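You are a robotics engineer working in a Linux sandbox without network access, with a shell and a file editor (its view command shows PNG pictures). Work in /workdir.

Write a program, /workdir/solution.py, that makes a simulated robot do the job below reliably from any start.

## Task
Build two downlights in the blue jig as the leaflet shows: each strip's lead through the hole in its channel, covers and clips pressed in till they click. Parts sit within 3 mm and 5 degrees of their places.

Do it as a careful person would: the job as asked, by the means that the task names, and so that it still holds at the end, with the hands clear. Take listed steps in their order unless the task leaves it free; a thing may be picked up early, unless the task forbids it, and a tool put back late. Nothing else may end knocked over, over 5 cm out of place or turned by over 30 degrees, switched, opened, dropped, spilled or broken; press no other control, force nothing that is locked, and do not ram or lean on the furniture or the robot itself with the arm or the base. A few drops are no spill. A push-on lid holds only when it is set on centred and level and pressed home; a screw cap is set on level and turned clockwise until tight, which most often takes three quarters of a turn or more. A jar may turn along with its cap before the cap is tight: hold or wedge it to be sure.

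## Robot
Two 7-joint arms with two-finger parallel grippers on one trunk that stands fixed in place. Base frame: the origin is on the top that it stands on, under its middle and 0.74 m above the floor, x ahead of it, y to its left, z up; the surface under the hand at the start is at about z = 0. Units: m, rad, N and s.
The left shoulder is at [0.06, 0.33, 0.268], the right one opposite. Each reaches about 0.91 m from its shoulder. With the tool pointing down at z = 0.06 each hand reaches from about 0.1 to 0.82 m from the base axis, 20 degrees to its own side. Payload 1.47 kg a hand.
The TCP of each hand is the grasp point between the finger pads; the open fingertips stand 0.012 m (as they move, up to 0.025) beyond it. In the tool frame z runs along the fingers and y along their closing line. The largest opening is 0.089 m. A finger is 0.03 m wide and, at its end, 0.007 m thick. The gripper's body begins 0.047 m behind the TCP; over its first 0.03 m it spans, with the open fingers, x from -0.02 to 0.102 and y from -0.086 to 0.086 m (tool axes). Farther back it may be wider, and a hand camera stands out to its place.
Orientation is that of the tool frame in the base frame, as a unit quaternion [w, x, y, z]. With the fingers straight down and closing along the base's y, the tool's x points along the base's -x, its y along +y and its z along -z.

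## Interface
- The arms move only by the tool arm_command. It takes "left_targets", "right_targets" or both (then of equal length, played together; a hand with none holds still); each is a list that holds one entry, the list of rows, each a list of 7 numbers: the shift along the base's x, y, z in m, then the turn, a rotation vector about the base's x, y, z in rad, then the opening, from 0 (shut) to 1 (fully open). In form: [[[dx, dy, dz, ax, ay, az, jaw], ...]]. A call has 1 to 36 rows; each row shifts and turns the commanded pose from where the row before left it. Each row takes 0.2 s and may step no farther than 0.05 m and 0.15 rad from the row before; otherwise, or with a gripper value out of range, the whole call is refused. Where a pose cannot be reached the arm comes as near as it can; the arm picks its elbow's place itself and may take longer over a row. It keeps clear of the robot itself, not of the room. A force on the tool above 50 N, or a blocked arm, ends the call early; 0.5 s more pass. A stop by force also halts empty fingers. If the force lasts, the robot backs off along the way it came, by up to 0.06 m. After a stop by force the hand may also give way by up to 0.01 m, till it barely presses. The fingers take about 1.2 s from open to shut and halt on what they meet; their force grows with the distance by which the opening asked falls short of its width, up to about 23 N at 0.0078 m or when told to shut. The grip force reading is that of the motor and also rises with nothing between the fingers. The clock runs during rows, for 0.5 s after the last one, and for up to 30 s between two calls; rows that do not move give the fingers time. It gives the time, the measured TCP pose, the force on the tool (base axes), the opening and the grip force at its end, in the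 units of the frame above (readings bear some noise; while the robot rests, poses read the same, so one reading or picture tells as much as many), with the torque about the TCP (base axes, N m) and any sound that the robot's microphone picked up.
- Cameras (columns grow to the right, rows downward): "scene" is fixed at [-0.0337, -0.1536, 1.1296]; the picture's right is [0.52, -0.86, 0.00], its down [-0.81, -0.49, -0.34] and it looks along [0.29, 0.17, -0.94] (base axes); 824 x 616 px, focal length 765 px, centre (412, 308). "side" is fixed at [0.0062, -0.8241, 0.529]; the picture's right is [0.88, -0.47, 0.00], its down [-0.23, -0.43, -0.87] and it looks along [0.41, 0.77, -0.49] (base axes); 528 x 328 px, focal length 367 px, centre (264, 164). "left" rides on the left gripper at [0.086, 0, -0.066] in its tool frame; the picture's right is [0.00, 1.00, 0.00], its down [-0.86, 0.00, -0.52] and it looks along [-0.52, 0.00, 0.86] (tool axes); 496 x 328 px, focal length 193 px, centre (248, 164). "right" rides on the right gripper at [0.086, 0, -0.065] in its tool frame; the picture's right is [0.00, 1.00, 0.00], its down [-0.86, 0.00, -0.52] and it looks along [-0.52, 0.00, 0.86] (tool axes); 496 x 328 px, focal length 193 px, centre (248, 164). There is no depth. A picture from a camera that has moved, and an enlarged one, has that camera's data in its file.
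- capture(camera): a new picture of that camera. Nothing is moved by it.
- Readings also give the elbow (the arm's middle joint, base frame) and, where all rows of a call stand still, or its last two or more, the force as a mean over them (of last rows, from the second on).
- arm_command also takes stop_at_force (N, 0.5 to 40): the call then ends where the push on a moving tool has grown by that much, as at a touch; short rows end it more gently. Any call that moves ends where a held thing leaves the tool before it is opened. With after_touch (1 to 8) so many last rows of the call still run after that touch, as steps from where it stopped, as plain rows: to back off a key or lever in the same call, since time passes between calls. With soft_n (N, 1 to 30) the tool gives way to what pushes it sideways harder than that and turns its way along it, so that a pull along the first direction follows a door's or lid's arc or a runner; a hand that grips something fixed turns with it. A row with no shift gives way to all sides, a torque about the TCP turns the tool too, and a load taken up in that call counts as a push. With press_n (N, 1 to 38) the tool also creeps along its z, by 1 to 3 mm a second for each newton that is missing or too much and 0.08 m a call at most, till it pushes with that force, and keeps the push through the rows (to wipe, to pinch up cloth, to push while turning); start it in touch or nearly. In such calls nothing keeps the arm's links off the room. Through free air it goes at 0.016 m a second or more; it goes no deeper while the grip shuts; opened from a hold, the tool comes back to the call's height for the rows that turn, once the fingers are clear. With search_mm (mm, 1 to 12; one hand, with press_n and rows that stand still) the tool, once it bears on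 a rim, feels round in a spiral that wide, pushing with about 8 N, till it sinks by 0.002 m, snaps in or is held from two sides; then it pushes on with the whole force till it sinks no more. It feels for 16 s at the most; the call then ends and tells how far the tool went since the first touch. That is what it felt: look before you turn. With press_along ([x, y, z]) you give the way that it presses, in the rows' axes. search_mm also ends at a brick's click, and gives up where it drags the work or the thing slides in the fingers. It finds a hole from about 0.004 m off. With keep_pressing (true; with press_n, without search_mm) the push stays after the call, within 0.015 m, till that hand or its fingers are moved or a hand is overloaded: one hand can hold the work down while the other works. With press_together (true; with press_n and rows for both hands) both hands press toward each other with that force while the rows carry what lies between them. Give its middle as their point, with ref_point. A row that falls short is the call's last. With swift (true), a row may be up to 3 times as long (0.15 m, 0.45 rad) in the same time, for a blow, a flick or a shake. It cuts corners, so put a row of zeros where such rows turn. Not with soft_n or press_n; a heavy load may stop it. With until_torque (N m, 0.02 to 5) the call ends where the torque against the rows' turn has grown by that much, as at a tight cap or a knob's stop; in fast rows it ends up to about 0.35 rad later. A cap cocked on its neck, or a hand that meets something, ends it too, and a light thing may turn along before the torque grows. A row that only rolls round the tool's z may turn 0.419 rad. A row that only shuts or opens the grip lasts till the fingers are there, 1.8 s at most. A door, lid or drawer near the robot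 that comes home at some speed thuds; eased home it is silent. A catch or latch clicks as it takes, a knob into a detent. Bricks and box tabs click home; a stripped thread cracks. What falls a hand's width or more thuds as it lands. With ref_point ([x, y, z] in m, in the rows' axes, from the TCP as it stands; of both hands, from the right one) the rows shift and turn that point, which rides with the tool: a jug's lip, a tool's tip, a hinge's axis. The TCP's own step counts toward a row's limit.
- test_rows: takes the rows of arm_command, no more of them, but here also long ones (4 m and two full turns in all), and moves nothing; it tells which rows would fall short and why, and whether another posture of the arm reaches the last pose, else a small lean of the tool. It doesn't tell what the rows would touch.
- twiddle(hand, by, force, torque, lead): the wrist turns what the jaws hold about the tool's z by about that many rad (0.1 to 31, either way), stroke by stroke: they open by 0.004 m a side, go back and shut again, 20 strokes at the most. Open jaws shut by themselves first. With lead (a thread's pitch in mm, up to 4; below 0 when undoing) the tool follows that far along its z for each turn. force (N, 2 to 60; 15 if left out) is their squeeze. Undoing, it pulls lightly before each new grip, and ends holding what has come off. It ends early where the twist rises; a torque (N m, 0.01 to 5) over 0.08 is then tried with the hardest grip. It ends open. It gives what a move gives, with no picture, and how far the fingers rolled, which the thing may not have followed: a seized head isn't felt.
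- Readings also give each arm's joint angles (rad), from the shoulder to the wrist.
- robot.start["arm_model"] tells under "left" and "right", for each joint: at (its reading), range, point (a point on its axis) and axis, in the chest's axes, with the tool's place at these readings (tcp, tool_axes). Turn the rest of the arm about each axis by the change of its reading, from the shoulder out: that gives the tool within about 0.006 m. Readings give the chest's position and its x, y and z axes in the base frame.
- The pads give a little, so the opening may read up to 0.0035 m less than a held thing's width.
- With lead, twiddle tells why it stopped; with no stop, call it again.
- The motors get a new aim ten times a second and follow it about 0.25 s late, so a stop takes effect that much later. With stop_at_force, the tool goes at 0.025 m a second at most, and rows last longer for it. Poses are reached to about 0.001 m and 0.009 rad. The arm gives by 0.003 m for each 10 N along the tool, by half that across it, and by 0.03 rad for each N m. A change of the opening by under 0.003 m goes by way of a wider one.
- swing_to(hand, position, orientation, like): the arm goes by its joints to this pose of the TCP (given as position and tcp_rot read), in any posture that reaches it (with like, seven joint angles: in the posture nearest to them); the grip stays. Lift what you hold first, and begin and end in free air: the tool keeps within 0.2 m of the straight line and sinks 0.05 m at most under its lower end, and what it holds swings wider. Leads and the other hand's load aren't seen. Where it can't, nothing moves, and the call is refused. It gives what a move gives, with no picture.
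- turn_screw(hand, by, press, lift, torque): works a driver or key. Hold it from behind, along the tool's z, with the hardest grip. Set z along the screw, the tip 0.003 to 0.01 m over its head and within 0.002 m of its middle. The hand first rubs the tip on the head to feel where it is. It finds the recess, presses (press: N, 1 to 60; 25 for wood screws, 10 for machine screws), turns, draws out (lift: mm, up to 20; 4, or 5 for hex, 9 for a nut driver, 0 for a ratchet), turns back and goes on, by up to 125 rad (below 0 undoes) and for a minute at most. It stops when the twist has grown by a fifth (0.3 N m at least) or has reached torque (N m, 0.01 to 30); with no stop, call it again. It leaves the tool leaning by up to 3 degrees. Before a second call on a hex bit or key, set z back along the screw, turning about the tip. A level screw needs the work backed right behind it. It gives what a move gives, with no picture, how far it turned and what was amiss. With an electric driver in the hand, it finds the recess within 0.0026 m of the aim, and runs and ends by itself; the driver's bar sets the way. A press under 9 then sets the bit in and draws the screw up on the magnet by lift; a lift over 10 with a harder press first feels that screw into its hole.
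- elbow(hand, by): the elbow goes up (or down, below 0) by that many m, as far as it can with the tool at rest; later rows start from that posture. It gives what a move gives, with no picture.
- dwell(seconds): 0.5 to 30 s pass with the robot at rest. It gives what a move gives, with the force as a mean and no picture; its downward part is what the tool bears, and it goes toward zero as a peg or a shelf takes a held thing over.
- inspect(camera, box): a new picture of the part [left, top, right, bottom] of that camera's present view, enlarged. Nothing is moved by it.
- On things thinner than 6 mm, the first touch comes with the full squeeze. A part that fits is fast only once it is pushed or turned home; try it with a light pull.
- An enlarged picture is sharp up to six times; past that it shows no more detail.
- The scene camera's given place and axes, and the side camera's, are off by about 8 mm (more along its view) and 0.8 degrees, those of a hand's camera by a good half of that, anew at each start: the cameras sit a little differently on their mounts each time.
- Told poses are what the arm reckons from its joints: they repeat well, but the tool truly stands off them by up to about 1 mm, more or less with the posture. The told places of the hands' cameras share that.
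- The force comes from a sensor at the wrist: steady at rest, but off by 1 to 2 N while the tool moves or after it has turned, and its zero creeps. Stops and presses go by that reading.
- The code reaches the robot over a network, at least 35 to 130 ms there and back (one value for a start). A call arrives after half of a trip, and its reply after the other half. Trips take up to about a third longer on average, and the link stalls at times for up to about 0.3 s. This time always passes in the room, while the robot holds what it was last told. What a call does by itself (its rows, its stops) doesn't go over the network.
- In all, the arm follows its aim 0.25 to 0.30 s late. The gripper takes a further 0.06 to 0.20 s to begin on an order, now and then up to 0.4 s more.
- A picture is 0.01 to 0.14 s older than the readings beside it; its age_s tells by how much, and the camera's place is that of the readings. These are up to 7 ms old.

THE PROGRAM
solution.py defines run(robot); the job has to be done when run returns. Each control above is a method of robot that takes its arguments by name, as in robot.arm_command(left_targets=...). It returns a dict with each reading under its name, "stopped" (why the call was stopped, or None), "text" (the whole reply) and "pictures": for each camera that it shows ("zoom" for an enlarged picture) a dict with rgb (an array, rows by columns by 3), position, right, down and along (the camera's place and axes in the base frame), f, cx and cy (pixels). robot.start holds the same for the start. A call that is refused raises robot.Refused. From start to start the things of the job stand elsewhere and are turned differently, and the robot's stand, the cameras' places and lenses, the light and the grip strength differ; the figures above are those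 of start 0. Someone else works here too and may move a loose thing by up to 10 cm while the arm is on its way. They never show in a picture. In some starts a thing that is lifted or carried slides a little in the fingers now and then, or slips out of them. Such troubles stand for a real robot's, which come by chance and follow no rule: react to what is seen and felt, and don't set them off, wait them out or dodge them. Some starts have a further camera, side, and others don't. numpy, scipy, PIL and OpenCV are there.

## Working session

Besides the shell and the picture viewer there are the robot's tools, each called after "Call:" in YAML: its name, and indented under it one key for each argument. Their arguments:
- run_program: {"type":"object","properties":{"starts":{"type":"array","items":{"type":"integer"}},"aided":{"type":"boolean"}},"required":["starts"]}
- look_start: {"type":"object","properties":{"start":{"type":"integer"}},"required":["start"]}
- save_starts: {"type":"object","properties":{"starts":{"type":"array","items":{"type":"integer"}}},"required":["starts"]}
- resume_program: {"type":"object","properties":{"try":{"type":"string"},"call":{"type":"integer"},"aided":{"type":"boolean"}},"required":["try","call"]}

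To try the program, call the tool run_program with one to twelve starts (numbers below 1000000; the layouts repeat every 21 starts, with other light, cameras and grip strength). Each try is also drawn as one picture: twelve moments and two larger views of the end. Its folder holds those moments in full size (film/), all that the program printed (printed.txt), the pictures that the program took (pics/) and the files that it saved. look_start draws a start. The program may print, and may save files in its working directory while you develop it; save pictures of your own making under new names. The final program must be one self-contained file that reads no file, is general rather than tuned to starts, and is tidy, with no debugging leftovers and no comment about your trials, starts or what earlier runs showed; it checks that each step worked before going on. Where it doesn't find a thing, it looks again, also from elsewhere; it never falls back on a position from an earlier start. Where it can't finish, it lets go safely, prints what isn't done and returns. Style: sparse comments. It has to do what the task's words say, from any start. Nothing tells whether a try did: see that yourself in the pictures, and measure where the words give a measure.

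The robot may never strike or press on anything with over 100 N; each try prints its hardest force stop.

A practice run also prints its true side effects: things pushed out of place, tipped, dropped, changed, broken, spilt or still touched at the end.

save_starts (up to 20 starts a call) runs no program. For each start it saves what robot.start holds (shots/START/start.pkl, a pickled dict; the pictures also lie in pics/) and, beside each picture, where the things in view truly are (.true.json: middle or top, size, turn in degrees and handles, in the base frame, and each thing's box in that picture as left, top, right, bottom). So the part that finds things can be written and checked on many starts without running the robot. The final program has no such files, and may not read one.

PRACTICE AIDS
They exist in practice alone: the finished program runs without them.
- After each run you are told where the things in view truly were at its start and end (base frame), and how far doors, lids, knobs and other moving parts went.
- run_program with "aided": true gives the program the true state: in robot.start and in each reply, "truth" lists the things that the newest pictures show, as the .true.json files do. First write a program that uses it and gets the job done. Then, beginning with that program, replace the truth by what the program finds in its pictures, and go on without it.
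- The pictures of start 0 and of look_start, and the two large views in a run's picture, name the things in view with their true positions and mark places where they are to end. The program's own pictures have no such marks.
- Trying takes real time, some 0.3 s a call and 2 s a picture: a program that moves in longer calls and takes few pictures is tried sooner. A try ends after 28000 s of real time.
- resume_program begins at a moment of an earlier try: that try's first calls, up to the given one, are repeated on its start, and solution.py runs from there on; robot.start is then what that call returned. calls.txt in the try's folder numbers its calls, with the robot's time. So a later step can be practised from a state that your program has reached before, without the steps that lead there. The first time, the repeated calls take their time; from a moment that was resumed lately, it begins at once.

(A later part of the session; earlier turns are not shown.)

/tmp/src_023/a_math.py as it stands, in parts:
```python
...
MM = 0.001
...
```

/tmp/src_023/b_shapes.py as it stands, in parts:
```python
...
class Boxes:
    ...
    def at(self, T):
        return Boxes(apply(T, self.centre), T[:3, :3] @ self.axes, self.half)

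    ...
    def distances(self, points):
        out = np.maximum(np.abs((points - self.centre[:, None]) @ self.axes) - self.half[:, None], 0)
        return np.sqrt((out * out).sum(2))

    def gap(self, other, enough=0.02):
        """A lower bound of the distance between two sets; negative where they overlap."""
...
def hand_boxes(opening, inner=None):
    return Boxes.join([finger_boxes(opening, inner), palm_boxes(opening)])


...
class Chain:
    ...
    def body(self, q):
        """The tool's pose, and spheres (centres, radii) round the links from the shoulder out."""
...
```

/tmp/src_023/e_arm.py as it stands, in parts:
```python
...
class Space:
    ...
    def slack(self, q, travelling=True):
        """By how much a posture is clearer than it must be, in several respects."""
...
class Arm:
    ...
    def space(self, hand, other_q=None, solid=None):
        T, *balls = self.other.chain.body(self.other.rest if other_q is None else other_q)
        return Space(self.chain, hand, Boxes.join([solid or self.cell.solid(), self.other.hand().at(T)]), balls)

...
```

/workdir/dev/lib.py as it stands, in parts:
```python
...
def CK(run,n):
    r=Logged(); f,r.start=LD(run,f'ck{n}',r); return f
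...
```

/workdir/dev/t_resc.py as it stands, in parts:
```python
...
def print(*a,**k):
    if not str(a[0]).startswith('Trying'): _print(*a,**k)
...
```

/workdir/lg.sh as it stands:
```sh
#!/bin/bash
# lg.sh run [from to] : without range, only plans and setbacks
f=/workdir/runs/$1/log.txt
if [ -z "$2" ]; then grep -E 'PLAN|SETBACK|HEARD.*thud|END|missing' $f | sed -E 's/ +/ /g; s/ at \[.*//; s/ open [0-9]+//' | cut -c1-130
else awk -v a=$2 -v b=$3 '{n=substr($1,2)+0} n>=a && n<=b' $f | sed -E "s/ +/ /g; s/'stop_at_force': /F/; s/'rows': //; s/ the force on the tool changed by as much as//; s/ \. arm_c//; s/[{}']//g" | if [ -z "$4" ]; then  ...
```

```bash
cd /workdir && ./lg.sh 024_start135 678 690 q | cut -c1-200 | head -30;  ./lg.sh 024_start135 953 960 q | cut -c1-200; ./lg.sh 024_start135 984 993 q | cut -c1-200; ./lg.sh 024_start135 1005 1020 q | cut -c1-200; grep -n "clip" runs/024_start135/log.txt | head -8 | cut -c1-200
```

```text
[678 914s] placed #161 clip bel 0.98 sup 0.93 d=[-0.2 0.2 0. ] r=[ 0. -0. -0.4] [362. 55.6 56.4] yaw 179.4 tilt 0.1
[678 914s] PLAN clip [144.7 392.8 9.1] yaw 86.2 tilt 110.3 left cost 2.5 width 20 open 40 tooltilt 69 at [25.5 0. 11.9]
[679 948s] . swing l [164.2 411.1 142.6] w 34.4 q=-1.35,0.07,0.20,2.55,0.24,1.72,-2.85
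[681 950s] l 1 [0. 0. 0.] jaw 40.0 [164.2 410.9 143.6] w 40.3 
[682 950s] take #162 clip bel 0.94 sup 0.82 d=[-2.3 0. -0. ] r=[ 0. 0. -4.] [142.3 392.8 9.1] yaw 82.2 tilt 110.3
[683 955s] l F8, 21 [-13.4 1.2 -90.9] jaw 40.0 [150.7 413.3 51.5] w 40.3 q=-1.41,0.38,0.26,2.53,0.13,1.44,-2.86
[684 955s] take #163 clip bel 0.84 sup 0.72 d=[-0.2 0.1 -0. ] r=[ 0. -0. 0.7] [142.2 392.9 9.1] yaw 82.9 tilt 110.3
[685 957s] l F3.5, 8 [ -3.6 -0.6 -23. ] jaw 40.0 [147.3 412.4 28.7] w 40.3 
[686 959s] l 1 [0. 0. 0.] jaw 0.0 [147.1 412.6 29. ] w 0.0 STOP row 1 ( the held thing left the tool; the commanded 
[687 960s] l 1 [0. 0. 0.] jaw 40.0 [147.1 412.6 28.9] w 39.9 
[687 960s] SETBACK the fingers did not shut on the clip
[688 966s] l F16, 26 [ 17. -1.7 114.7] jaw 40.0 [163.3 410.6 144.2] w 39.9 q=-1.41,0.06,0.26,2.55,0.23,1.72,-2.85
[689 972s] . swing l [208.3 388.3 256.6] w 39.9 q=0.15,-0.84,0.00,2.64,-0.32,1.77,1.91
[690 973s] . swing l [207.7 388.2 206.8] w 39.9 q=0.11,-0.82,0.02,2.77,-0.31,1.62,1.94
[953 1352s] update #180 3 pictures
[953 1352s] PLAN clip [128.3 385.1 4.5] yaw 102.4 tilt 90.0 left cost 7.4 width 20 open 40 tooltilt 69 at [20.7 0. 29.7]
[954 1389s] . swing l [200. 415.1 190.3] w 88.8 q=0.30,-0.16,-1.40,2.48,0.28,1.81,-2.78
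[955 1390s] . swing l [129.4 414.5 140.5] w 88.8 q=0.38,-0.31,-1.69,2.60,0.02,1.69,-2.80
[957 1393s] l 1 [0. 0. 0.] jaw 40.0 [129.7 414.9 140.4] w 40.3 
[958 1393s] take #181 clip bel 1.00 sup 1.00 d=[ 0.3 -0.8 -0. ] r=[ 0. 0. -0.] [128.7 384.3 4.5] yaw -47.8 tilt 90.0
[959 1396s] l F8, 22 [ 0.7 -0.9 -95.5] jaw 40.0 [129.9 414.4 90.8] w 40.3 q=0.61,-0.55,-1.98,2.59,-0.14,1.54,-2.65
[959 1396s] SETBACK the fingers did not get to the clip
[960 1401s] l F16, 22 [-0.5 0.9 95.5] jaw 40.0 [130.1 414.9 186. ] w 40.3 q=0.09,-0.49,-1.38,2.57,-0.01,1.83,-2.62
[984 1425s] update #182 3 pictures
[984 1425s] PLAN clip [128.3 385.1 4.5] yaw 100.6 tilt 90.0 left cost 10.3 width 20 open 46 tooltilt 55 at [24.3 0. 15.4]
[985 1462s] . swing l [202.3 400.9 128.4] w 88.8 q=0.43,-0.29,-1.31,2.60,0.09,1.51,-2.73
[986 1463s] . swing l [131.9 399.4 78.5] w 88.8 q=0.39,-0.29,-1.49,2.75,-0.10,1.38,-2.84
[988 1466s] l 1 [0. 0. 0.] jaw 46.0 [133.1 404.6 79.1] F [0. 7.2 1.9] w 47.3 
[989 1466s] take #183 clip bel 1.00 sup 0.99 d=[ 0.4 -0.3 -0. ] r=[ 0. 0. -0.1] [128.7 384.8 4.5] yaw 84.0 tilt 90.0
[990 1468s] l F8, 9 [ -0.3 -4.9 -30.6] jaw 46.0 [133.4 398.4 49. ] F [0.8 5.8 1.9] w 48.1 
[991 1468s] take #184 clip bel 0.94 sup 0.95 d=[ 0. -0.1 -0. ] r=[0. 0. 0.1] [128.7 384.8 4.5] yaw -38.4 tilt 90.0
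[992 1470s] l F3.5, 7 [ -0.6 1.3 -20.2] jaw 46.0 [132.4 396.2 27.8] w 46.0 STOP row 7 ( 
[992 1470s] SETBACK the fingers did not get to the clip
[993 1471s] l F16, 13 [ 0. 3.7 50.7] jaw 46.0 [132.4 396.1 27.8] w 46.4 STOP row 2 ( the arm was blocked (arm near the robots bo q=0.79,-0.50,-1.98,2.
[1005 1484s] update #185 1 pictures
[1005 1484s] PLAN clip [128.7 384.8 4.5] yaw -38.4 tilt 90.0 left cost 11.3 width 35 open 52 tooltilt 60 at [22.6 15.2 0. ]
[1006 1516s] . swing l [277.4 323.3 246.7] w 88.8 q=0.48,-0.33,-0.02,2.39,-0.36,1.79,2.31
[1007 1522s] . swing l [140.6 394.1 142.2] w 88.8 q=0.64,-0.40,-1.27,2.64,-0.21,1.71,-2.85
[1009 1525s] l 1 [0. 0. 0.] jaw 52.0 [140.7 394.1 142.2] w 52.1 
[1010 1525s] take #186 clip bel 1.00 sup 1.00 d=[ 1.8 -4.2 -0. ] r=[ 0. 0. -17.8] [130.4 380.5 4.5] yaw -73.8 tilt 90.0
[1010 1525s] SETBACK the fingers have no room at the clip
[1010 1525s] PLAN clip [130.4 380.5 4.5] yaw -73.8 tilt 90.0 left cost 3.9 width 20 open 46 tooltilt 62 at [22.7 0. 26.6]
[1011 1556s] . swing l [146.4 401.7 141.8] w 52.1 q=0.58,-0.33,-1.41,2.60,-0.11,1.69,-2.84
[1013 1558s] l 1 [0. 0. 0.] jaw 46.0 [146. 401.7 142.2] w 46.0 
[1014 1558s] take #187 clip bel 1.00 sup 0.99 d=[-0.1 -0.2 -0. ] r=[ 0. 0. -0.1] [130.4 380.3 4.5] yaw -71.0 tilt 90.0
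[1015 1563s] l F8, 22 [ 0.2 0.1 -95.3] jaw 46.0 [146.2 402. 45.9] w 46.0 q=1.10,-0.66,-2.03,2.59,-0.39,1.46,-2.63
[1016 1563s] take #188 clip bel 0.99 sup 0.97 d=[ 0. 0. -0.] r=[ 0. 0. -0.] [130.4 380.3 4.5] yaw -75.5 tilt 90.0
[1017 1565s] l F3.5, 7 [ 0. -0.2 -18.7] jaw 46.0 [145.9 402. 27.4] w 46.0 
[1018 1567s] l 1 [0. 0. 0.] jaw 0.0 [146. 402. 27.2] w 0.0 
[1019 1568s] l 1 [0. 0. 0.] jaw 46.0 [146. 402. 27.1] w 46.4 
[1019 1568s] SETBACK the fingers did not shut on the clip
[1020 1574s] l F16, 25 [ 0.3 -0.5 114.6] jaw 46.0 [146.7 402.3 142.4] w 46.4 q=0.63,-0.51,-1.46,2.59,-0.19,1.72,-2.70
40:[124 106s]     clip holder [425.9 120.3   0. ] yaw 0.0 tilt 0.0
58:[124 106s]     clip [418.4  -7.8   4.5] yaw -13.1 tilt 90.0
59:[124 106s]     clip [342.8 -14.2  13.9] yaw 92.8 tilt 127.4
60:[124 106s]     clip [202.4 111.1  14.5] yaw -9.9 tilt 90.0
61:[124 106s]     clip [141.8 392.6   4.5] yaw -71.2 tilt 90.0
86:[148 143s] PLAN clip [202.4 111.1  14.5] yaw -9.9 tilt 90.0 right cost 1.8 width 20 open 34 tooltilt 10 at [ 24.3   0.  -14.4]
91:[155 159s] take #10 clip bel 0.93 sup 0.95 n 105 d=[-0.3 -0.2  0. ] r=[-0.   0.   0.2] [202.1 110.9  14.5] yaw 8.5 tilt 90.0
93:[157 164s] take #11 clip bel 0.81 sup 0.86 n 227 d=[ 0.4  0.1 -0. ] r=[ 0.   0.  -0.1] [202.5 111.   14.5] yaw -4.9 tilt 90.0
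```

```bash
cd /workdir && grep -n "^def " src/d_find.py src/c_vision.py; sed -n '/^def red_patches/,$p' src/d_find.py; grep -n "CLIP = " -B12 -A8 src/b_shapes.py | cut -c1-150; python3 show.py 024_start135 162 163
```

```text
src/d_find.py:5:def spot_jig(picture):
src/d_find.py:22:def solve_mount(pictures, fits):
src/d_find.py:43:def channels(rgb):
src/d_find.py:47:def is_mat(r, g, b):
src/d_find.py:51:def is_red(r, g, b):
src/d_find.py:55:def mat_corners(picture):
src/d_find.py:63:def solids(things):
src/d_find.py:67:def best_views(shape, T, pictures, count=4, *others):
src/d_find.py:74:def find_furniture(pictures, low, high, former=()):
src/d_find.py:109:def bright_bars(picture):
src/d_find.py:125:def resting(shape, T, others):
src/d_find.py:135:def settle(shape, guess, pictures, others, reach=0.005, slack=0.0):
src/d_find.py:163:def lacks(things, shape):
src/d_find.py:167:def footing(thing, others):
src/d_find.py:172:def find_parts(pictures, known, inside, hints=()):
src/d_find.py:209:def find_sunk(pictures, known, housings):
src/d_find.py:226:def straight_edges(views, inside, known):
src/d_find.py:259:def evidence(shape, T, views, others=Boxes.of(), shifts=np.zeros((1, 3))):
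src/d_find.py:270:def poses_along(shape, a, b, views):
src/d_find.py:285:def pale_plug(T, pictures, others):
src/d_find.py:295:def find_strays(pictures, known, inside, hints):
src/d_find.py:338:def red_patches(picture):
src/d_find.py:347:def red_spots(pictures):
src/d_find.py:375:def clip_likeness(poses, pictures, others):
src/d_find.py:396:def fit_clip(spot, pictures, others):
src/d_find.py:413:def find_clips(pictures, known, inside):
src/c_vision.py:56:def camera_pose(shot):
src/c_vision.py:61:def sample(image, uv):
src/c_vision.py:66:def outline_points(shape, T, picture, screen):
src/c_vision.py:92:def nearest_edges(image, uv, normals, colours, reach):
src/c_vision.py:125:def spread(shift, angle):
src/c_vision.py:135:def fit_pose(shape, guess, pictures, doubt=LOOSE, reach=0.005, others=Boxes.of(), slack=0.0, axes=np.eye(3),
src/c_vision.py:184:def doubled(x, y):
src/c_vision.py:188:def normals_of(lines):
src/c_vision.py:254:def tidy_mask(mask, close=0, drop=0):
src/c_vision.py:262:def blobs(mask):
def red_patches(picture):
    """Red patches of a clip's size, as they fall on the bench: middle, and area in square millimetres."""
    _, _, stats, middles = cv2.connectedComponentsWithStats(tidy_mask(is_red(*channels(picture.rgb)), drop=3))
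    for area, place in zip(stats[1:, 4], picture.ground(middles[1:])):
        size = area * (picture.local(place)[2] / picture.f / MM) ** 2
        if 30 < size < 900:
            yield place, size


def red_spots(pictures):
    """Places where the lines of sight to red patches meet, the best attested first."""
    lines = [(index, picture.eye, place - picture.eye, size)
             for index, picture in enumerate(pictures) for place, size in red_patches(picture)]
    spots = []
    while lines:
        view, eye, ray, size = (np.array(column) for column in zip(*lines))
        heights = np.arange(0, 81)[:, None, None] * MM
        points = eye + ray * (1 - heights / eye[:, 2:])
        spacing = np.linalg.norm(points[:, :, None] - points[:, None], axis=3)
        votes = (np.exp(-(spacing / 0.004) ** 2) * (view[:, None] != view)) @ size * np.sqrt(size)
        level, line = np.unravel_index(votes.argmax(), votes.shape)
        if votes[level, line] < 100:
            break
        close = spacing[level, line] < 0.008
        spots.append(np.average(points[level, close], 0, size[close] ** 2))
        lines = [entry for entry, used in zip(lines, close) if not used]
    return spots


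CLIP_TAB = np.array(list(itertools.product((-1.2, 1.2), (-8.5, 0, 8.5), (6, 11, 16)))) * MM
CLIP_STEEL = np.array([*itertools.product((-2.5, 2.5), (-8, 0, 8), (-5, 0)),
                       *itertools.product((0,), (-4.5, 0, 4.5), (-9, -12.5, -16))]) * MM
CLIP_TURNS = np.array([rot(EZ * yaw * DEG) @ rot(EY * pitch * DEG) @ rot(EZ * roll * DEG)
                       for pitch in range(0, 151, 15) for roll in range(0, 180, 15)
                       for yaw in np.arange(0, 360, 10 / max(math.sin(pitch * DEG), 0.01))])


def clip_likeness(poses, pictures, others):
    """For each pose of a clip, how well red and steel colours lie where its tab and blade would."""
    points = np.vstack([CLIP_TAB, CLIP_STEEL]) @ poses[:, :3, :3].transpose(0, 2, 1) + poses[:, None, :3, 3]
    is_tab = np.arange(points.shape[1]) < len(CLIP_TAB)
    middle, total = points.mean((0, 1)), 0
    for picture in pictures:
        part = picture.around(points[::7].reshape(-1, 3), 8)
        r, g, b = cv2.split(part.rgb + 8)
        red = np.clip((r / g - 1.45) * 3, 0, 1)
        steel = np.clip(1.7 - 9 * np.maximum(np.abs(np.log(r / g) - 0.06), np.abs(np.log(b / g) + 0.03)), 0, 1)
        uv = part.project(points)
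        screen = Boxes.join([picture.screen, others]).before(picture.eye, middle, 0.03)
        ground = part.ground(np.indices(red.shape)[::-1, ::4, ::4].reshape(2, -1).T, middle[2])
        hidden = screen.hide(picture.eye, ground).reshape(red[::4, ::4].shape).astype(np.float32)
        match = np.where(is_tab, sample(red + 0.2 * steel, uv), sample(steel + 0.3 * red, uv))
        total = total + (match + (0.5 - match) * sample(hidden, uv / 4)).mean(1)
    buried = (points[..., 2] < -0.002) | (others.near(middle, 0.03).grown(-MM).distances(points.reshape(-1, 3))
                                          == 0).any(0).reshape(points.shape[:2])
    return total / len(pictures) - buried.mean(1)


def fit_clip(spot, pictures, others):
    """The best fit of a clip whose red tab lies at a spot; its belief also counts the colours."""
    views = best_views(CLIP, pose(spot), pictures, 5)
    if not views:
        return None
    poses = np.tile(pose(), (len(CLIP_TURNS), 1, 1))
    poses[:, :3, :3], poses[:, :3, 3] = CLIP_TURNS, spot - CLIP_TURNS @ CLIP_TAB.mean(0)
    guesses = []
    for T in poses[np.argsort(-clip_likeness(poses, views, others))[:80]]:
        if all(min(apart(T, G)[1], apart(T, G @ HALF_TURN)[1]) > 28 * DEG for G in guesses):
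            guesses.append(T)
    fits = [settle(CLIP, T, views, others, 0.003, 0.5 * MM) for T in guesses[:4]]
    for fit in fits:
        fit.belief = (fit.support + 2 * clip_likeness(fit.T[None], views, others)[0]) / 3
    return max(fits, key=lambda fit: fit.belief)


def find_clips(pictures, known, inside):
    things = list(known)
    for spot in red_spots(pictures):
        if not lacks(things, CLIP):
            break
        taken = any(thing.shape is CLIP and thing.holds(spot, 0.002) for thing in things)
        if inside(spot) and not taken and solids(things).grown(-MM).distances(spot[None]).min() > 0:
            fit = fit_clip(spot, pictures, solids(things))
            DEBUG("clip", spot, fit, 0)
            if fit and fit.belief > 0.55:
                things.append(Thing(CLIP, fit.T, fit.belief))
    return things[len(known):]
170-    Boxes.of((-56, 56, -8, 8, -21.5, -19),
171-             *[span for s in SIDES for span in (
172-                 (-60.5, 60.5, s * 13.5, s * 15.5, -12, 0), (s * 58.5, s * 60.5, -15.5, 15.5, -12, 0),
173-                 (-58, 58, s * 8, s * 12, -17, -12))]),
174-    [(ring(-60.5, 60.5, -15.5, 15.5, 0), BRIGHT, EZ), (ring(-58.5, 58.5, -13.5, 13.5, 0), -BRIGHT, EZ)],
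175-    rests=(EZ, -EZ, EY, -EY, unit((0, 9.5, 7.5)), unit((0, -9.5, 7.5))))
176-SUNK_REFLECTOR = Shape("reflector", REFLECTOR.boxes, [(ring(-58.5, 58.5, -13.5, 13.5, 0), -BRIGHT, EZ)])
177-COVER = Shape(
178-    "cover",
179-    Boxes.of((-63.5, 63.5, -18.5, 18.5, -8, 0), (-57.5, 57.5, -12.5, 12.5, -14, -8)),
180-    [(block(-63.5, 63.5, -18.5, 18.5, -8, 0, 2), WARM)],
181-    rests=(EZ, -EZ, EY, -EY))
182:CLIP = Shape(
183-    "clip",
184-    Boxes.of((-2.5, 2.5, -10, 10, 4.5, 17.5), (-4.5, 4.5, -10, 10, -6.4, 3), (-1.2, 1.2, -5.7, 5.7, -17.4, -6.4)),
185-    [(block(-2.5, 2.5, -10, 10, 4.6, 17.5, 2), RED), (block(-1.2, 1.2, -5.7, 5.7, -17.3, -6.4), ANY),
186-     (block(-4.5, 4.5, -10, 10, -6.4, -5.3), ANY)],
187-    rests=(EX, -EX, EY, -EY))
188-PARTS = {HOUSING: 2, STRIP: 4, REFLECTOR: 4, COVER: 4, CLIP: 4}
189-
190-# The long parts as they look from any side and on any ground.
```

View /workdir/v/s.png

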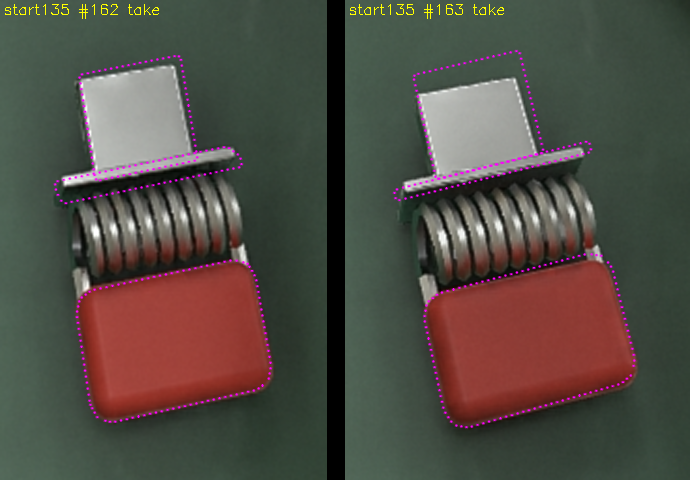

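```bash
cd /workdir && sed -n '63,72p;125,208p' src/d_find.py; sed -n '125,183p' src/c_vision.py; cat dev/lib.py | cut -c1-200; grep -n "'take'\|\"take\"" -B2 -A12 dev/prelude.py | cut -c1-220
```

```text
def solids(things):
    return Boxes.join(thing.boxes for thing in things)


def best_views(shape, T, pictures, count=4, *others):
    corners = apply(T, shape.corners)
    pictures = [next((d for d in p.details if d.frames(d.project(corners)).all()), p) for p in pictures]
    worth = [p.shows(corners, *others).mean() ** 2 * p.f / norm(p.eye - T[:3, 3]) ** 2 for p in pictures]
    return [pictures[i] for i in np.argsort(worth)[::-1][:count] if worth[i] > 0]

def resting(shape, T, others):
    """The nearest pose in which a part rests flat on the bench or on a plate, or None if there is none near."""
    up = max((T[:3, :3] @ up for up in shape.rests), key=lambda up: up[2])
    T = pose(T[:3, 3], aligning(up, EZ) @ T[:3, :3])
    plates = others.near(T[:3, 3] * [1, 1, 0], MM)
    tops = [top for top in (plates.centre + plates.reach())[:, 2] if top < 0.02]
    drop = shape.boxes.at(T).lowest() - max(tops, default=0)
    return raised(T, -drop) if up[2] > math.cos(25 * DEG) and abs(drop) < 0.008 else None


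def settle(shape, guess, pictures, others, reach=0.005, slack=0.0):
    """Fits a part, and holds it to a resting pose unless a free one fits clearly better."""
    def fit(T, doubt, within):
        return fit_pose(shape, T, pictures, doubt, within, others, slack, wobble=WOBBLE)

    free = fit(guess, LOOSE, reach)
    if free.support < 0.3:
        return free
    free = fit(free.T, LOOSE, 0.002)
    body = shape.boxes.at(free.T)
    rest = resting(shape, guess if body.lowest() < -0.006 else free.T, others)
    if rest is None:
        return free
    level = fit(rest, STANDING, min(reach, 0.004))
    propped = body.gap(others) < 3 * MM and body.lowest() > shape.boxes.at(rest).lowest() - 1.5 * MM
    return level if level.support > free.support - (0.05 if propped else 0.2) else free


# What a bar may be: shape, length and range of width in mm, range of height in mm, poses relative to the bar.
BARS = (
    (HOUSING, 122, (22, 35), (38, 75), [pose((0, s * 0.026, -0.048)) for s in SIDES]),
    (HOUSING, 141, (98, 112), (38, 75), [pose(EZ * -0.048)]),
    (REFLECTOR, 119, (22, 36), (5, 70), [pose()]),
    (COVER, 127, (33, 46), (0, 70), [pose()]),
    (STRIP, 112, (11, 19), (15, 85), [pose()]),
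    (STRIP, 112, (0, 19), (-5, 70), [turn(EX, s * a * DEG) for s in SIDES for a in (50, 80)]))


def lacks(things, shape):
    return sum(thing.shape is shape for thing in things) < PARTS[shape]


def footing(thing, others):
    """How far a thing stands off the bench and the other solids; negative where it would reach into them."""
    return min(thing.boxes.lowest(), thing.boxes.gap(others))


def find_parts(pictures, known, inside, hints=()):
    """The long parts that the pictures show plainly, other than the known things, and some doubtful ones."""
    bars = [(norm(bar[0] - picture.eye[:2]), picture, *bar) for picture in pictures for bar in bright_bars(picture)]
    bars.sort(key=lambda bar: bar[0])
    things, doubtful = list(known), []

    def examine(shape, guesses):
        views, others = best_views(shape, guesses[0], pictures), solids(things)
        fits = [settle(shape, guess, views, others, slack=0.3 * MM) for guess in guesses]
        fit = max(fits, key=lambda fit: fit.belief - 0.2 * (tilt_of(fit.T) > 90 * DEG))
        DEBUG(shape.name, guesses[0][:3, 3], fit, shape.boxes.at(fit.T).gap(others))
        new = Thing(shape, fit.T, fit.belief)
        raised_cover = shape is COVER and abs(new.boxes.lowest()) + 0.06 * tilt_of(new.T) > 0.003
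        if (fit.belief > 0.82 and footing(new, others) > -0.005 and not raised_cover
                and not any(thing.holds(new.position) for thing in things)):
            things.append(new)
        elif fit.belief > 0.5:
            doubtful.append(new)

    for hint in hints:
        if hint.shape is not CLIP and lacks(things, hint.shape):
            examine(hint.shape, [hint.T])
    for shape, size, widths, heights, ways in BARS:
        tried = []
        for _, picture, middle, length, width, angle in bars:
            scale = size * MM / length
            place = picture.eye + scale * ([*middle, 0] - picture.eye)
            repeats = [seen_in for seen_in, spot in tried if norm(spot - place) < 0.015]
            if not (widths[0] <= width * scale / MM < widths[1] and heights[0] < place[2] / MM < heights[1]
                    and lacks(things, shape) and inside(place) and picture not in repeats and len(repeats) < 3
                    and not any(thing.holds(place) for thing in things)):
                continue
            tried.append((picture, place))
            examine(shape, [flat(*place, angle) @ way for way in ways])
    return things[len(known):], doubtful


def spread(shift, angle):
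    """Standard deviations of a pose along and about three axes, from millimetres and degrees."""
    return np.concatenate([np.ones(3) * shift * MM, np.ones(3) * angle * DEG])


LOOSE = spread(20, 20)
STANDING = spread((20, 20, 0.02), (0.02, 0.02, 20))
WOBBLE = 0.003


def fit_pose(shape, guess, pictures, doubt=LOOSE, reach=0.005, others=Boxes.of(), slack=0.0, axes=np.eye(3),
             wobble=1e-6):
    """Moves a guessed pose till the shape's outlines lie on the pictures' edges. Each picture's aim may be off
    by about the angle wobble."""
    colours = np.array([colour for _, colour, _ in shape.outlines], np.float32)
    views = []
    corners = apply(guess, shape.corners)
    for picture in pictures:
        if picture.frames(picture.project(corners)).any():
            scale = picture.f / max(picture.local(guess[:3, 3])[2], 0.03)
            screen = Boxes.join([picture.screen, others]).before(picture.eye, guess[:3, 3], shape.radius + reach)
            views.append((picture.around(corners, 12 + 2.5 * reach * scale), screen, scale))
    T, glare, shifts = guess.copy(), 0.2, np.zeros((len(views), 2))
    stiffness = np.concatenate([doubt, [0.15], np.repeat([wobble * view[0].f for view in views], 2)]) ** -2
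    judged = []
    for shrink in (1, 0.7, 0.45, 0.25, 0.12, 0, 0):
        off = np.array([T[:3, 3] - guess[:3, 3], rotvec(T[:3, :3] @ guess[:3, :3].T)]) @ axes
        H, g = np.diag(stiffness), -stiffness * np.array([*off.flat, glare - 0.2, *shifts.flat])
        judged = []
        for (picture, screen, scale), which in zip(views, np.eye(len(views))):
            points, normals, owner, votes = outline_points(shape, T, picture, screen)
            if not len(points):
                continue
            pixels = max(reach * shrink * scale, 2.5 + slack * scale)
            miss, contrast = nearest_edges(picture.rgb, picture.project(points), normals, colours[owner], pixels)
            c = picture.local(points)
            across = np.column_stack([normals, -(normals * c[:, :2]).sum(1) / c[:, 2]]) * (picture.f / c[:, 2:])
            across = across @ picture.T[:3, :3].T @ axes
            J = np.column_stack([across, cross((points - T[:3, 3]) @ axes, across), colours[owner].sum(1),
                                 np.kron(which, normals)])
            miss = miss - glare * J[:, 6]
            trust = np.clip((contrast - 2) / 10, 0, 1)
            step = np.zeros(len(stiffness))
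            for _ in range(3):
                weight = trust / (1 + ((miss - J @ step) / (0.3 * pixels)) ** 2) ** 2
                own = (J.T * weight) @ J
                step = np.linalg.solve(own + np.diag(stiffness + 0.05 * np.diag(own)), (J.T * weight) @ miss)
            H += own
            g += (J.T * weight) @ miss
            hits = (contrast > 5) & (np.abs(miss) < 1 + slack * scale)
            judged += zip(hits.tolist(), votes.tolist(), (owner < shape.main).tolist())
        step = np.linalg.solve(H, g)
        T, glare = pose(T[:3, 3] + axes @ step[:3], rot(axes @ step[3:6]) @ T[:3, :3]), glare + step[6]
        for view, shift, change in zip(views, shifts, step[7:].reshape(-1, 2)):
            shift += change
            view[0].middle += change
    return Fit(T, H[:6, :6], judged)


import glob,pickle,sys,time
sys.path.insert(0,'/workdir')
for _f in sorted(glob.glob('/workdir/src/*.py')): exec(compile(open(_f).read(),_f,'exec'))
from mont import mont
from truth import truth
np.set_printoptions(precision=4,suppress=True,linewidth=170,legacy="1.25")
def START(i): return pickle.load(open(f'/workdir/shots/{i}/start.pkl','rb'))
def DATA(s): return pickle.load(open(f'/workdir/runs/005_start{s}/data.pkl','rb'))
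S5=[21,23,25,26,27,28,30,32,33,36,37,38]
def screen(d): return Boxes.join([palm_boxes(.089),finger_boxes(.089)]).at(d['tool'])
def stitched(s):
    CAL=pickle.load(open('/workdir/dev/cal5.pkl','rb'))[s]; D=[d for d in DATA(s) if d['tag']=='survey']; out=[]
    for i in range(0,len(D),4):
        t=[d['shot'] for d in D[i:i+4]]
        sh=dict(t[0],rgb=np.vstack([np.hstack([t[0]['rgb'],t[1]['rgb']]),np.hstack([t[2]['rgb'],t[3]['rgb']])]))
        p=Picture(sh,CAL[D[i]['hand']],screen(D[i])); p.d=D[i]; out.append(p)
    return out,CAL['jigleft']
def DEBUG(*a): pass
def draw(p,things,box=False):
    im=np.clip(p.rgb,0,255).astype('u1')[...,::-1].copy()
    for t in things:
        if box or not t.shape.outlines:
            for c in t.boxes.corners().reshape(-1,8,3):
                if (p.local(c)[:,2]>0.01).all():
                    u=(p.project(c)*16).astype(int)
                    for i in range(8):
                        for k in (1,2,4):
                            if not i&k: cv2.line(im,tuple(u[i].tolist()),tuple(u[i|k].tolist()),(0,255,255),1,cv2.LINE_AA,4)
        else:
            for u in p.project(outline_points(t.shape,t.T,p,p.screen)[0]): cv2.circle(im,(int(u[0]*16),int(u[1]*16)),10,(255,0,255),-1,cv2.LINE_AA,4)
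    return im
def centre(t): c=t.shape.corners; return apply(t.T,(c.min(0)+c.max(0))/2)
def alltruth(s):
    T={}
    for d in DATA(s):
        for t in d['truth'] or []: T[(t['name'],tuple(np.round(t['centre'],2)))]=t
    return list(T.values())
def crop(p,pts,things=(),w=480,border=15,box=False):
    q=p.around(np.array(pts),border); lo=(p.middle-q.middle).round().astype(int); k=w/max(q.size)
    q.rgb=cv2.resize(p.rgb[lo[1]:lo[1]+q.size[1],lo[0]:lo[0]+q.size[0]],None,fx=k,fy=k,interpolation=cv2.INTER_CUBIC); q.f=p.f*k; q.middle=(q.middle+.5)*k-.5; q.size=np.array(q.rgb.shape[1::-1])
    return draw(q,things,box)
_p=open('/workdir/dev/prelude.py').read(); exec(_p[_p.index('_SH ='):_p.index('_CELL = ')])
def LD(run,n,robot=None): return _load(f'/workdir/runs/{run}/d/{n}.pkl',robot)
def shown(run,n,w=480,border=25,guess=False):
    d=LD(run,n); t=Thing(d['shape'],d['guess' if guess else 'T']); im=crop(d['picture'],t.boxes.corners(),[t],w,border)
    cv2.putText(im,f"{run[-8:]} #{n} {d['tag']}",(3,14),0,.5,(0,255,255),1); return im
def sheet(ims,out,cols=3):
    H=max(i.shape[0] for i in ims); W_=max(i.shape[1] for i in ims); rows=-(-len(ims)//cols); S=np.zeros((rows*H,cols*W_,3),'u1')
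    for k,i in enumerate(ims): S[k//cols*H:k//cols*H+i.shape[0],k%cols*W_:k%cols*W_+i.shape[1]]=i
    cv2.imwrite(out,S)
def warp(p,point,span=.06,n=600):
    """picture re-centred and re-scaled about a world point (same camera axes)"""
    q=copy.copy(p); z=p.local(point)[2]; q.f=n*z/span; k=q.f/p.f; u=p.project(point)
    q.rgb=cv2.warpAffine(p.rgb,np.array([[k,0,n/2-k*u[0]],[0,k,n/2-k*u[1]]]),(n,n),flags=cv2.INTER_CUBIC); q.middle=k*(p.middle-u)+n/2; q.size=np.array([n,n]); return q

def surveys():
    import os
    for s in S5: yield f'005_start{s}',stitched(s)[0],*pickle.load(open('/workdir/dev/worlds.pkl','rb'))[s][:2]
    for f in sorted(glob.glob('/workdir/runs/*/d/1.pkl')):
        run=f.split('/')[-3]
        try: d=LD(run,1)
        except Exception: continue
        if len(d.get('pictures',()))>=8: yield run,d['pictures'],d['low'],d['high']
def _set(s,d):
    if 'T' in d: d['correction']=inv(d['told'])@d.pop('T')
    d.setdefault('details',[]); s.__dict__.update(d)
Picture.__setstate__=_set
class Logged: pass
def _sett(s,d): d.setdefault('look',d['shape']); s.__dict__.update(d)
Thing.__setstate__=_sett
def CK(run,n):
    r=Logged(); f,r.start=LD(run,f'ck{n}',r); return f
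def vs(v): return v and f"{v.arm.name} cost {v.cost:.1f} width {v.grasp.width/MM:.0f} open {v.opening/MM:.0f} tooltilt {180-tilt_of(v.goal)/DEG:.0f} at {v.grasp.tool[:3,3]/MM} q {v.q.round(2)}"
def ps(T): return f"{(T[:3,3]/MM).round(1)} yaw {yaw_of(T)/DEG:.1f} tilt {tilt_of(T)/DEG:.1f}"
28-_CELL = [None]
29-def DEBUG(tag, *a):
30:    if tag in ("take", "load", "base", "placed", "seen"):
31-        thing, fit, picture = a[:3]
32-        _N[1] += 1
33-        extra = ""
34-        if tag == "load":
35-            R = a[3][:3, :3]
36-            extra = f"tool d={(fit.T-thing.T)[:3,3]@R/MM} r={rotvec(fit.T[:3,:3]@thing.T[:3,:3].T)@R/DEG}"
37-        log(f"{tag} #{_N[1]} {thing.shape.name} bel {fit.belief:.2f} sup {fit.support:.2f} n {fit.count}", extra or ds(fit.T, thing.T), "" if extra else ps(fit.T))
38-        _dump(dict(tag=tag, shape=thing.shape, guess=thing.T, T=fit.T, picture=picture, rest=a[3:], things=[t for t in _CELL[0].things if t is not thing]), f"d/{_N[1]}.pkl")
39-    elif tag == "plan":
40-        t, v = a
41-        log("PLAN", t.shape.name, ps(t.T), v.arm.name, f"cost {v.cost:.1f} width {v.grasp.width/MM:.0f} open {v.opening/MM:.0f} tooltilt {180-tilt_of(v.goal)/DEG:.0f} at {v.grasp.tool[:3,3]/MM}")
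42-    elif tag == "explored":
```

```bash
cd /workdir && for f in runs/02[024]_*/log.txt; do awk -v f=$(basename $(dirname $f)) '/PLAN/{p=$0; t=""} / take #/{t=t" | "$4" "$7} /SETBACK/ && /clip/ && !/slipped/{gsub(/ +/," ",p); sub(/^\[[0-9]+ [0-9]+s\] PLAN/,"",p); print f, substr($0,1,60), "::", substr(p,1,100), t}' $f; done | grep -v 024_start135 | cut -c1-250; grep -n "ARM_FOOT =" -A3 src/b_shapes.py
```

```text
020_start84 [684 1015s] SETBACK the clip is not seen where it was set do ::  clip [276.2 -86.6 4.5] yaw 45.3 tilt 90.0 left cost 1.1 width 20 open 34 tooltilt 0 at [-22.1 0. 3.  | #162 0.80 | #163 0.87
020_start85 [182 208s] SETBACK the clip is not seen where it was set dow ::  clip [426. 286.6 10. ] yaw -164.7 tilt 90.0 left cost 2.9 width 9 open 23 tooltilt 0 at [ 0. 27.9 -  | #8 0.98 | #9 0.97
020_start86 [171 193s] SETBACK the clip is not seen where it was set dow ::  clip [422. 61.9 11.1] yaw 5.6 tilt 100.9 left cost 6.5 width 35 open 46 tooltilt 23 at [23.6 6.3 0.  | #10 0.97 | #11 0.94
020_start86 [683 938s] SETBACK the fingers did not get to the clip ::  clip [166. 50.1 4.5] yaw 117.0 tilt 90.0 right cost 2.5 width 20 open 34 tooltilt 35 at [-26.5 0. -  | #165 1.00 | #166 0.98
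020_start87 [179 231s] SETBACK the fingers did not shut on the clip ::  clip [375.9 313.1 7.6] yaw -89.5 tilt 77.6 right cost 4.9 width 20 open 49 tooltilt 34 at [-25.5 0.  | #16 0.99 | #17 0.98
020_start87 [227 303s] SETBACK the clip has turned in the fingers ::  clip [377.4 313.9 4.5] yaw -138.2 tilt 90.0 left cost 3.8 width 20 open 32 tooltilt 10 at [-24.3 0.  | #19 0.78 | #20 0.72
020_start87 [268 368s] SETBACK the fingers did not get to the clip ::  clip [436.7 188.4 4.5] yaw -74.9 tilt 90.0 left cost 1.9 width 20 open 32 tooltilt 48 at [-25.5 0.   | #24 0.97 | #25 0.98
020_start87 [719 1039s] SETBACK the fingers did not get to the clip ::  clip [ 98.4 187.4 4.5] yaw 163.7 tilt 90.0 right cost 1.9 width 20 open 37 tooltilt 48 at [25.5 0.   | #161 1.00
020_start87 [804 1198s] SETBACK no clip can be taken ::  clip [299.7 -56.5 4.5] yaw -177.9 tilt 90.0 right cost 0.3 width 20 open 34 tooltilt 62 at [22.7 0.  | #169 0.98 | #170 0.99
020_start87 [837 1226s] SETBACK no clip can be taken ::  clip [299.7 -56.5 4.5] yaw -177.9 tilt 90.0 right cost 0.3 width 20 open 34 tooltilt 62 at [22.7 0.  | #169 0.98 | #170 0.99
020_start87 [872 1258s] SETBACK no clip can be taken ::  clip [299.7 -56.5 4.5] yaw -177.9 tilt 90.0 right cost 0.3 width 20 open 34 tooltilt 62 at [22.7 0.  | #169 0.98 | #170 0.99
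020_start89 [166 209s] SETBACK the clip is not seen where it was set dow ::  clip [238.2 242.8 9.5] yaw -178.9 tilt 89.8 left cost 5.5 width 35 open 49 tooltilt 10 at [21.1 12.  | #10 0.91 | #11 0.77
020_start96 [1132 1577s] SETBACK the fingers did not get to the clip ::  clip [609.6 159.7 4.5] yaw 8.6 tilt 90.0 left cost 5.3 width 35 open 46 tooltilt 0 at [-21.4 12. 0.  | #211 0.98 | #212 0.96
020_start97 [1113 1485s] SETBACK the clip has turned in the fingers ::  clip [519.9 92.2 4.5] yaw 133.5 tilt 90.0 right cost 4.5 width 20 open 46 tooltilt 35 at [-26.5 0.   | #173 0.97 | #174 0.95
022_start117 [1197 1641s] SETBACK the fingers did not shut on the clip ::  clip [ 358.1 -254.3 10.3] yaw 144.3 tilt 97.8 right cost 0.4 width 20 open 34 tooltilt 63 at [-24.3  | #227 0.97 | #228 0.70
022_start119 [381 458s] SETBACK the fingers did not shut on the clip ::  clip [428.8 223.8 17.4] yaw -12.0 tilt 130.3 left cost 2.1 width 20 open 34 tooltilt 40 at [22.1 0.  | #31 0.53 | #32 0.50
022_start122 [687 918s] SETBACK the clip did not go home ::  clip [ 360.3 -354.9 4.5] yaw 94.5 tilt 90.0 right cost 0.5 width 20 open 34 tooltilt 62 at [22.7 0.  | #148 0.98 | #149 0.98
024_start126 [979 1469s] SETBACK the fingers did not shut on the clip ::  clip [110. -14.5 4.5] yaw -89.1 tilt 90.0 left cost 7.0 width 35 open 51 tooltilt 30 at [27.2 1.8 0  | #212 0.99 | #213 0.43
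024_start126 [1021 1550s] SETBACK the fingers did not shut on the clip ::  clip [ 54. -44.2 4.5] yaw 26.6 tilt 90.0 left cost 11.4 width 35 open 52 tooltilt 60 at [22.6 15.2   | #215 1.00 | #216 1.00
024_start126 [1052 1587s] SETBACK no clip can be taken ::  clip [ 54. -44.2 4.5] yaw 26.6 tilt 90.0 left cost 11.4 width 35 open 52 tooltilt 60 at [22.6 15.2   | #215 1.00 | #216 1.00
024_start126 [1082 1620s] SETBACK no clip can be taken ::  clip [ 54. -44.2 4.5] yaw 26.6 tilt 90.0 left cost 11.4 width 35 open 52 tooltilt 60 at [22.6 15.2   | #215 1.00 | #216 1.00
024_start126 [1110 1658s] SETBACK no clip can be taken ::  clip [ 54. -44.2 4.5] yaw 26.6 tilt 90.0 left cost 11.4 width 35 open 52 tooltilt 60 at [22.6 15.2   | #215 1.00 | #216 1.00
024_start126 [1135 1679s] SETBACK no clip can be taken ::  clip [ 54. -44.2 4.5] yaw 26.6 tilt 90.0 left cost 11.4 width 35 open 52 tooltilt 60 at [22.6 15.2   | #215 1.00 | #216 1.00
024_start141 [192 240s] SETBACK the fingers did not shut on the clip ::  clip [391.1 -21.8 8.4] yaw -103.2 tilt 76.0 right cost 8.4 width 35 open 47 tooltilt 16 at [21.2 12  | #17 1.00 | #18 0.99
270:ARM_FOOT = Boxes.join(
271-    Boxes.of((-63, 63, -26, 26, 0, 12), (-46, 46, -19, 19, 12, 150), (-58, 58, -24, 24, 150, 220)).at(turn(EZ, a * DEG))
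272-    for a in (0, 45, 90, 135))
273-
```

```bash
cd /workdir && ./lg.sh 024_start126 | tail -32
```

```text
[453 592s] PLAN reflector [ 465.9 -321. 21.5] yaw 124.9 tilt 0.0 right cost 0.1 width 31 tooltilt 0
[479 628s] PLAN reflector [ 182.5 -138.2 21.5] yaw 59.8 tilt 0.0 right cost 0.3 width 31 tooltilt 0
[502 660s] PLAN reflector [ 198.4 -383. 21.5] yaw 105.8 tilt 0.0 right cost 2.1 width 31 tooltilt 25
[527 697s] PLAN cover [ 388.8 -163. 14. ] yaw 157.8 tilt 0.0 left cost 0.1 width 37 tooltilt 0
[555 741s] PLAN cover [390.2 -65.1 14. ] yaw 179.0 tilt 0.0 right cost 0.1 width 37 tooltilt 0
[567 764s] HEARD ['heard: thud'] thud
[567 764s] SETBACK the cover slipped out of its grip
[599 788s] PLAN cover [ 357. -345. 14.] yaw 103.9 tilt 0.0 right cost 0.1 width 37 tooltilt 0
[626 852s] PLAN cover [391.4 -56.6 -0. ] yaw 178.6 tilt 180.0 right cost 2.9 width 37 tooltilt 0
[667 919s] PLAN cover [240.1 553.1 14. ] yaw 44.8 tilt 0.0 left cost 0.0 width 37 tooltilt 0
[690 951s] PLAN cover [ 60.6 -193.5 14. ] yaw 96.6 tilt 0.0 right cost 3.7 width 37 tooltilt 12
[715 1002s] PLAN cover [ 379.5 -367.1 14. ] yaw -45.1 tilt 0.0 right cost 0.1 width 37 tooltilt 0
[738 1038s] PLAN clip [ 339.2 -227.4 4.5] yaw -41.0 tilt 90.0 right cost 0.4 width 20 tooltilt 62
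[773 1091s] PLAN clip [275.4 -86.8 4.5] yaw -120.4 tilt 90.0 left cost 1.1 width 20 tooltilt 0
[800 1148s] PLAN clip [ 280.4 -108.7 4.5] yaw 154.6 tilt 90.0 right cost 0.5 width 20 tooltilt 69
[812 1175s] SETBACK the clip slipped out of its grip
[849 1207s] PLAN clip [ 298.7 -133.8 4.5] yaw 128.5 tilt 90.0 right cost 0.5 width 20 tooltilt 48
[862 1247s] HEARD ['heard: thud'] thud
[862 1247s] SETBACK the clip slipped out of its grip
[900 1284s] PLAN clip [ 272.5 -212.3 4.5] yaw -45.2 tilt 90.0 right cost 1.0 width 20 tooltilt 62
[928 1335s] PLAN clip [139.6 53.5 4.5] yaw -179.4 tilt 90.0 right cost 2.4 width 20 tooltilt 22
[970 1424s] PLAN clip [110. -14.5 4.5] yaw -89.1 tilt 90.0 left cost 7.0 width 35 tooltilt 30
[979 1469s] SETBACK the fingers did not shut on the clip
[1008 1495s] PLAN clip [ 54. -44.2 4.5] yaw 26.6 tilt 90.0 left cost 11.4 width 35 tooltilt 60
[1021 1550s] SETBACK the fingers did not shut on the clip
[1052 1587s] SETBACK no clip can be taken
[1082 1620s] SETBACK no clip can be taken
[1110 1658s] SETBACK no clip can be taken
[1135 1679s] SETBACK no clip can be taken
[1165 1712s] PLAN clip [ 47. -43.5 5.8] yaw 127.3 tilt 87.0 left cost 9.9 width 35 tooltilt 68
[1190 1784s] PLAN clip [ 259. -107.8 4.5] yaw -117.2 tilt 90.0 right cost 1.7 width 20 tooltilt 10
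[1235 1883s] END real 3112 cpu 370
```

```bash
cd /workdir && ls runs/024_start135/d | grep ck | tr '\n' ' '; cat > /tmp/a.py <<'E'
exec(open('/workdir/dev/lib.py').read())
import re
f=CK('024_start135',854); c=f.cell; arm=c.arms[0]; print(arm.name, arm.chain.low, arm.chain.high)
sp=arm.space(hand_boxes(0.0))
def sl(q): return (sp.slack(np.array(q),False)/MM).round(0)
print('links links9 own fingers between across hand')
for tag,q in [('ref',(0.22,-0.28,-1.39,2.76,-0.04,1.38,-2.82)),('ref',(0.07,-0.38,-1.26,2.75,-0.07,1.47,-2.76)),('ok',(0.03,-0.40,-1.21,2.75,-0.07,1.50,-2.74)),
 ('ref',(-1.08,-0.54,-0.00,3.01,0.14,1.27,0.16)),('ref',(0.42,-0.95,-1.90,2.61,-0.41,1.59,-2.33)),('ref',(1.39,-0.43,-1.75,2.70,-0.38,1.51,-2.83)),('ref',(0.11,-1.01,-0.90,3.06,-0.56,1.50,0.54)),
 ('ref',(0.38,-0.58,-0.10,2.96,1.50,1.03,-2.37)),
 ('stop',(0.55,-0.42,-1.77,2.65,-0.13,1.49,-2.73)),('stop',(0.61,-0.55,-1.98,2.59,-0.14,1.54,-2.65)),('ok',(0.39,-0.29,-1.49,2.75,-0.10,1.38,-2.84)),('blocked',(0.79,-0.50,-1.98,2.6,-0.3,1.4,-2.7)),('ok',(1.10,-0.66,-2.03,2.59,-0.39,1.46,-2.63)),('ok',(-1.41,0.38,0.26,2.53,0.13,1.44,-2.86))]:
    T,ce,ra=arm.chain.body(np.array(q)); own=hand_boxes(0.0).at(T).distances(ce[:14])-ra[:14]
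    print(tag,sl(q),(T[:3,3]/MM).round(0),np.unravel_index(own.argmin(),own.shape), round(hand_boxes(0.0).at(T).gap(c.stand.boxes)/MM))
print(hand_boxes(0.0).centre/MM, hand_boxes(0.0).half/MM if hasattr(hand_boxes(0.0),'half') else '')
E
python3 /tmp/a.py 2>&1 | tail -50; grep -n "def palm_boxes" -B12 -A22 src/b_shapes.py
```

```text
ck1010.pkl ck1019.pkl ck1045.pkl ck1050.pkl ck1078.pkl ck1110.pkl ck1140.pkl ck1171.pkl ck1194.pkl ck1203.pkl ck1236.pkl ck124.pkl ck1267.pkl ck1301.pkl ck1334.pkl ck1368.pkl ck1398.pkl ck1428.pkl ck1460.pkl ck148.pkl ck1491.pkl ck1519.pkl ck173.pkl ck199.pkl ck222.pkl ck246.pkl ck257.pkl ck318.pkl ck358.pkl ck398.pkl ck422.pkl ck449.pkl ck475.pkl ck500.pkl ck525.pkl ck553.pkl ck576.pkl ck602.pkl ck627.pkl ck655.pkl ck678.pkl ck687.pkl ck854.pkl ck862.pkl ck898.pkl ck931.pkl ck953.pkl ck959.pkl ck992.pkl left [-2.9043 -1.9246 -2.9043  0.0076 -2.9043  0.12   -2.8543] [2.9043 1.9595 2.9043 3.0991 2.9043 2.4    2.8543]
links links9 own fingers between across hand
ref [ 65.  77.  22.  10. 131. 339. 548.] [137. 401.  84.] (6, 0) 17
ref [ 63.  75.  12.   9. 134. 336. 545.] [137. 400. 106.] (6, 0) 20
ok [ 65.  77.   8.   7. 130. 336. 542.] [137. 398. 113.] (6, 0) 20
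ref [124.  72.  68.   5.  65. 278. 587.] [130. 399.  81.] (5, 0) 20
ref [ 29.  41.  45.   3. 160. 347. 584.] [129. 401.  76.] (6, 0) 20
ref [ 74.  86.  26.  11. 144. 420. 528.] [140. 375.  77.] (6, 0) 14
ref [141.  50.  55.  14.  47. 337. 521.] [127. 373.  82.] (5, 0) 5
ref [119.  77. 137. 241.  21. 345. 278.] [295.  75. 209.] (7, 13) 20
stop [ 38.  50.  36.  22. 153. 354. 572.] [134. 413.  92.] (6, 0) 20
stop [ 15.  27.  50.  17. 164. 357. 593.] [131. 416.  90.] (6, 0) 20
ok [ 74.  86.  23.  15. 134. 346. 546.] [133. 401.  79.] (6, 0) 15
blocked [ 31.  43.  67.  52. 162. 370. 593.] [129. 440.  53.] (6, 0) 20
ok [ 34.  46.  65.  35. 164. 395. 565.] [146. 400.  47.] (6, 0) 20
ok [ 22.  34.  65.  26. 127. 413. 602.] [151. 413.  52.] (6, 1) 20
[[   0.       -3.35      3.3586]
 [   0.       -6.85     -0.3914]
 [   0.        3.35      3.3586]
 [   0.        6.85     -0.3914]
 [   0.        0.      -62.    ]
 [   0.        0.     -113.5   ]
 [  97.        0.      -84.5   ]
 [  69.        0.     -135.    ]
 [   0.      -11.5     -22.6414]
 [   0.      -23.5     -32.6414]
 [   0.      -30.5     -58.1414]
 [   0.       11.5     -22.6414]
 [   0.       23.5     -32.6414]
 [   0.       30.5     -58.1414]] [[16.    3.35 21.  ]
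 [ 8.5   6.85 17.25]
 [16.    3.35 21.  ]
 [ 8.5   6.85 17.25]
 [20.   48.   15.  ]
 [38.   52.   36.5 ]
 [25.   19.   27.5 ]
 [39.   10.   40.  ]
 [15.   10.5   7.  ]
 [15.   13.5   5.  ]
 [15.   20.5  22.5 ]
 [15.   10.5   7.  ]
 [15.   13.5   5.  ]
 [15.   20.5  22.5 ]]
240-
241-
242-@functools.lru_cache(64)
243-def finger_boxes(opening, inner=None):
244-    """The fingers; with inner, all that they sweep between the two openings."""
245-    y, tip = opening / 2 / MM, fingertip(opening) / MM
246-    y0 = y if inner is None else inner / 2 / MM
247-    return Boxes.of(*[span for s in SIDES for span in (
248-        (-16, 16, s * y0, s * (y + 6.7), tip - 42, tip), (-8.5, 8.5, s * y0, s * (y + 13.7), tip - 42, tip - 7.5))])
249-
250-
251-@functools.lru_cache(64)
252:def palm_boxes(opening):
253-    y, tip = opening / 2 / MM, fingertip(opening) / MM
254-    return Boxes.of(
255-        (-20, 20, -48, 48, -77, -47), (-38, 38, -52, 52, -150, -77),
256-        (72, 122, -19, 19, -112, -57), (30, 108, -10, 10, -175, -95),
257-        *[span for s in SIDES for span in (
258-            (-15, 15, s * (y + 1), s * (y + 22), tip - 54, tip - 40),
259-            (-15, 15, s * 10, s * (y + 37), tip - 62, tip - 52),
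260-            (-15, 15, s * 10, s * min(51 + 0.87 * y, 86), tip - 105, tip - 60))])
261-
262-
263-def hand_boxes(opening, inner=None):
264-    return Boxes.join([finger_boxes(opening, inner), palm_boxes(opening)])
265-
266-
267-STAND = Boxes.join([
268-    Boxes.of((-48, 48, -48, 48, 0, 100), (-110, 85, -30, 30, 95, 135)),
269-    Boxes.of((-22, 22, -22, 22, 0, 900)).at(pose((0.005, 0, 0.13), rot(EY * -17 * DEG)))])
270-ARM_FOOT = Boxes.join(
271-    Boxes.of((-63, 63, -26, 26, 0, 12), (-46, 46, -19, 19, 12, 150), (-58, 58, -24, 24, 150, 220)).at(turn(EZ, a * DEG))
272-    for a in (0, 45, 90, 135))
273-
274-
```

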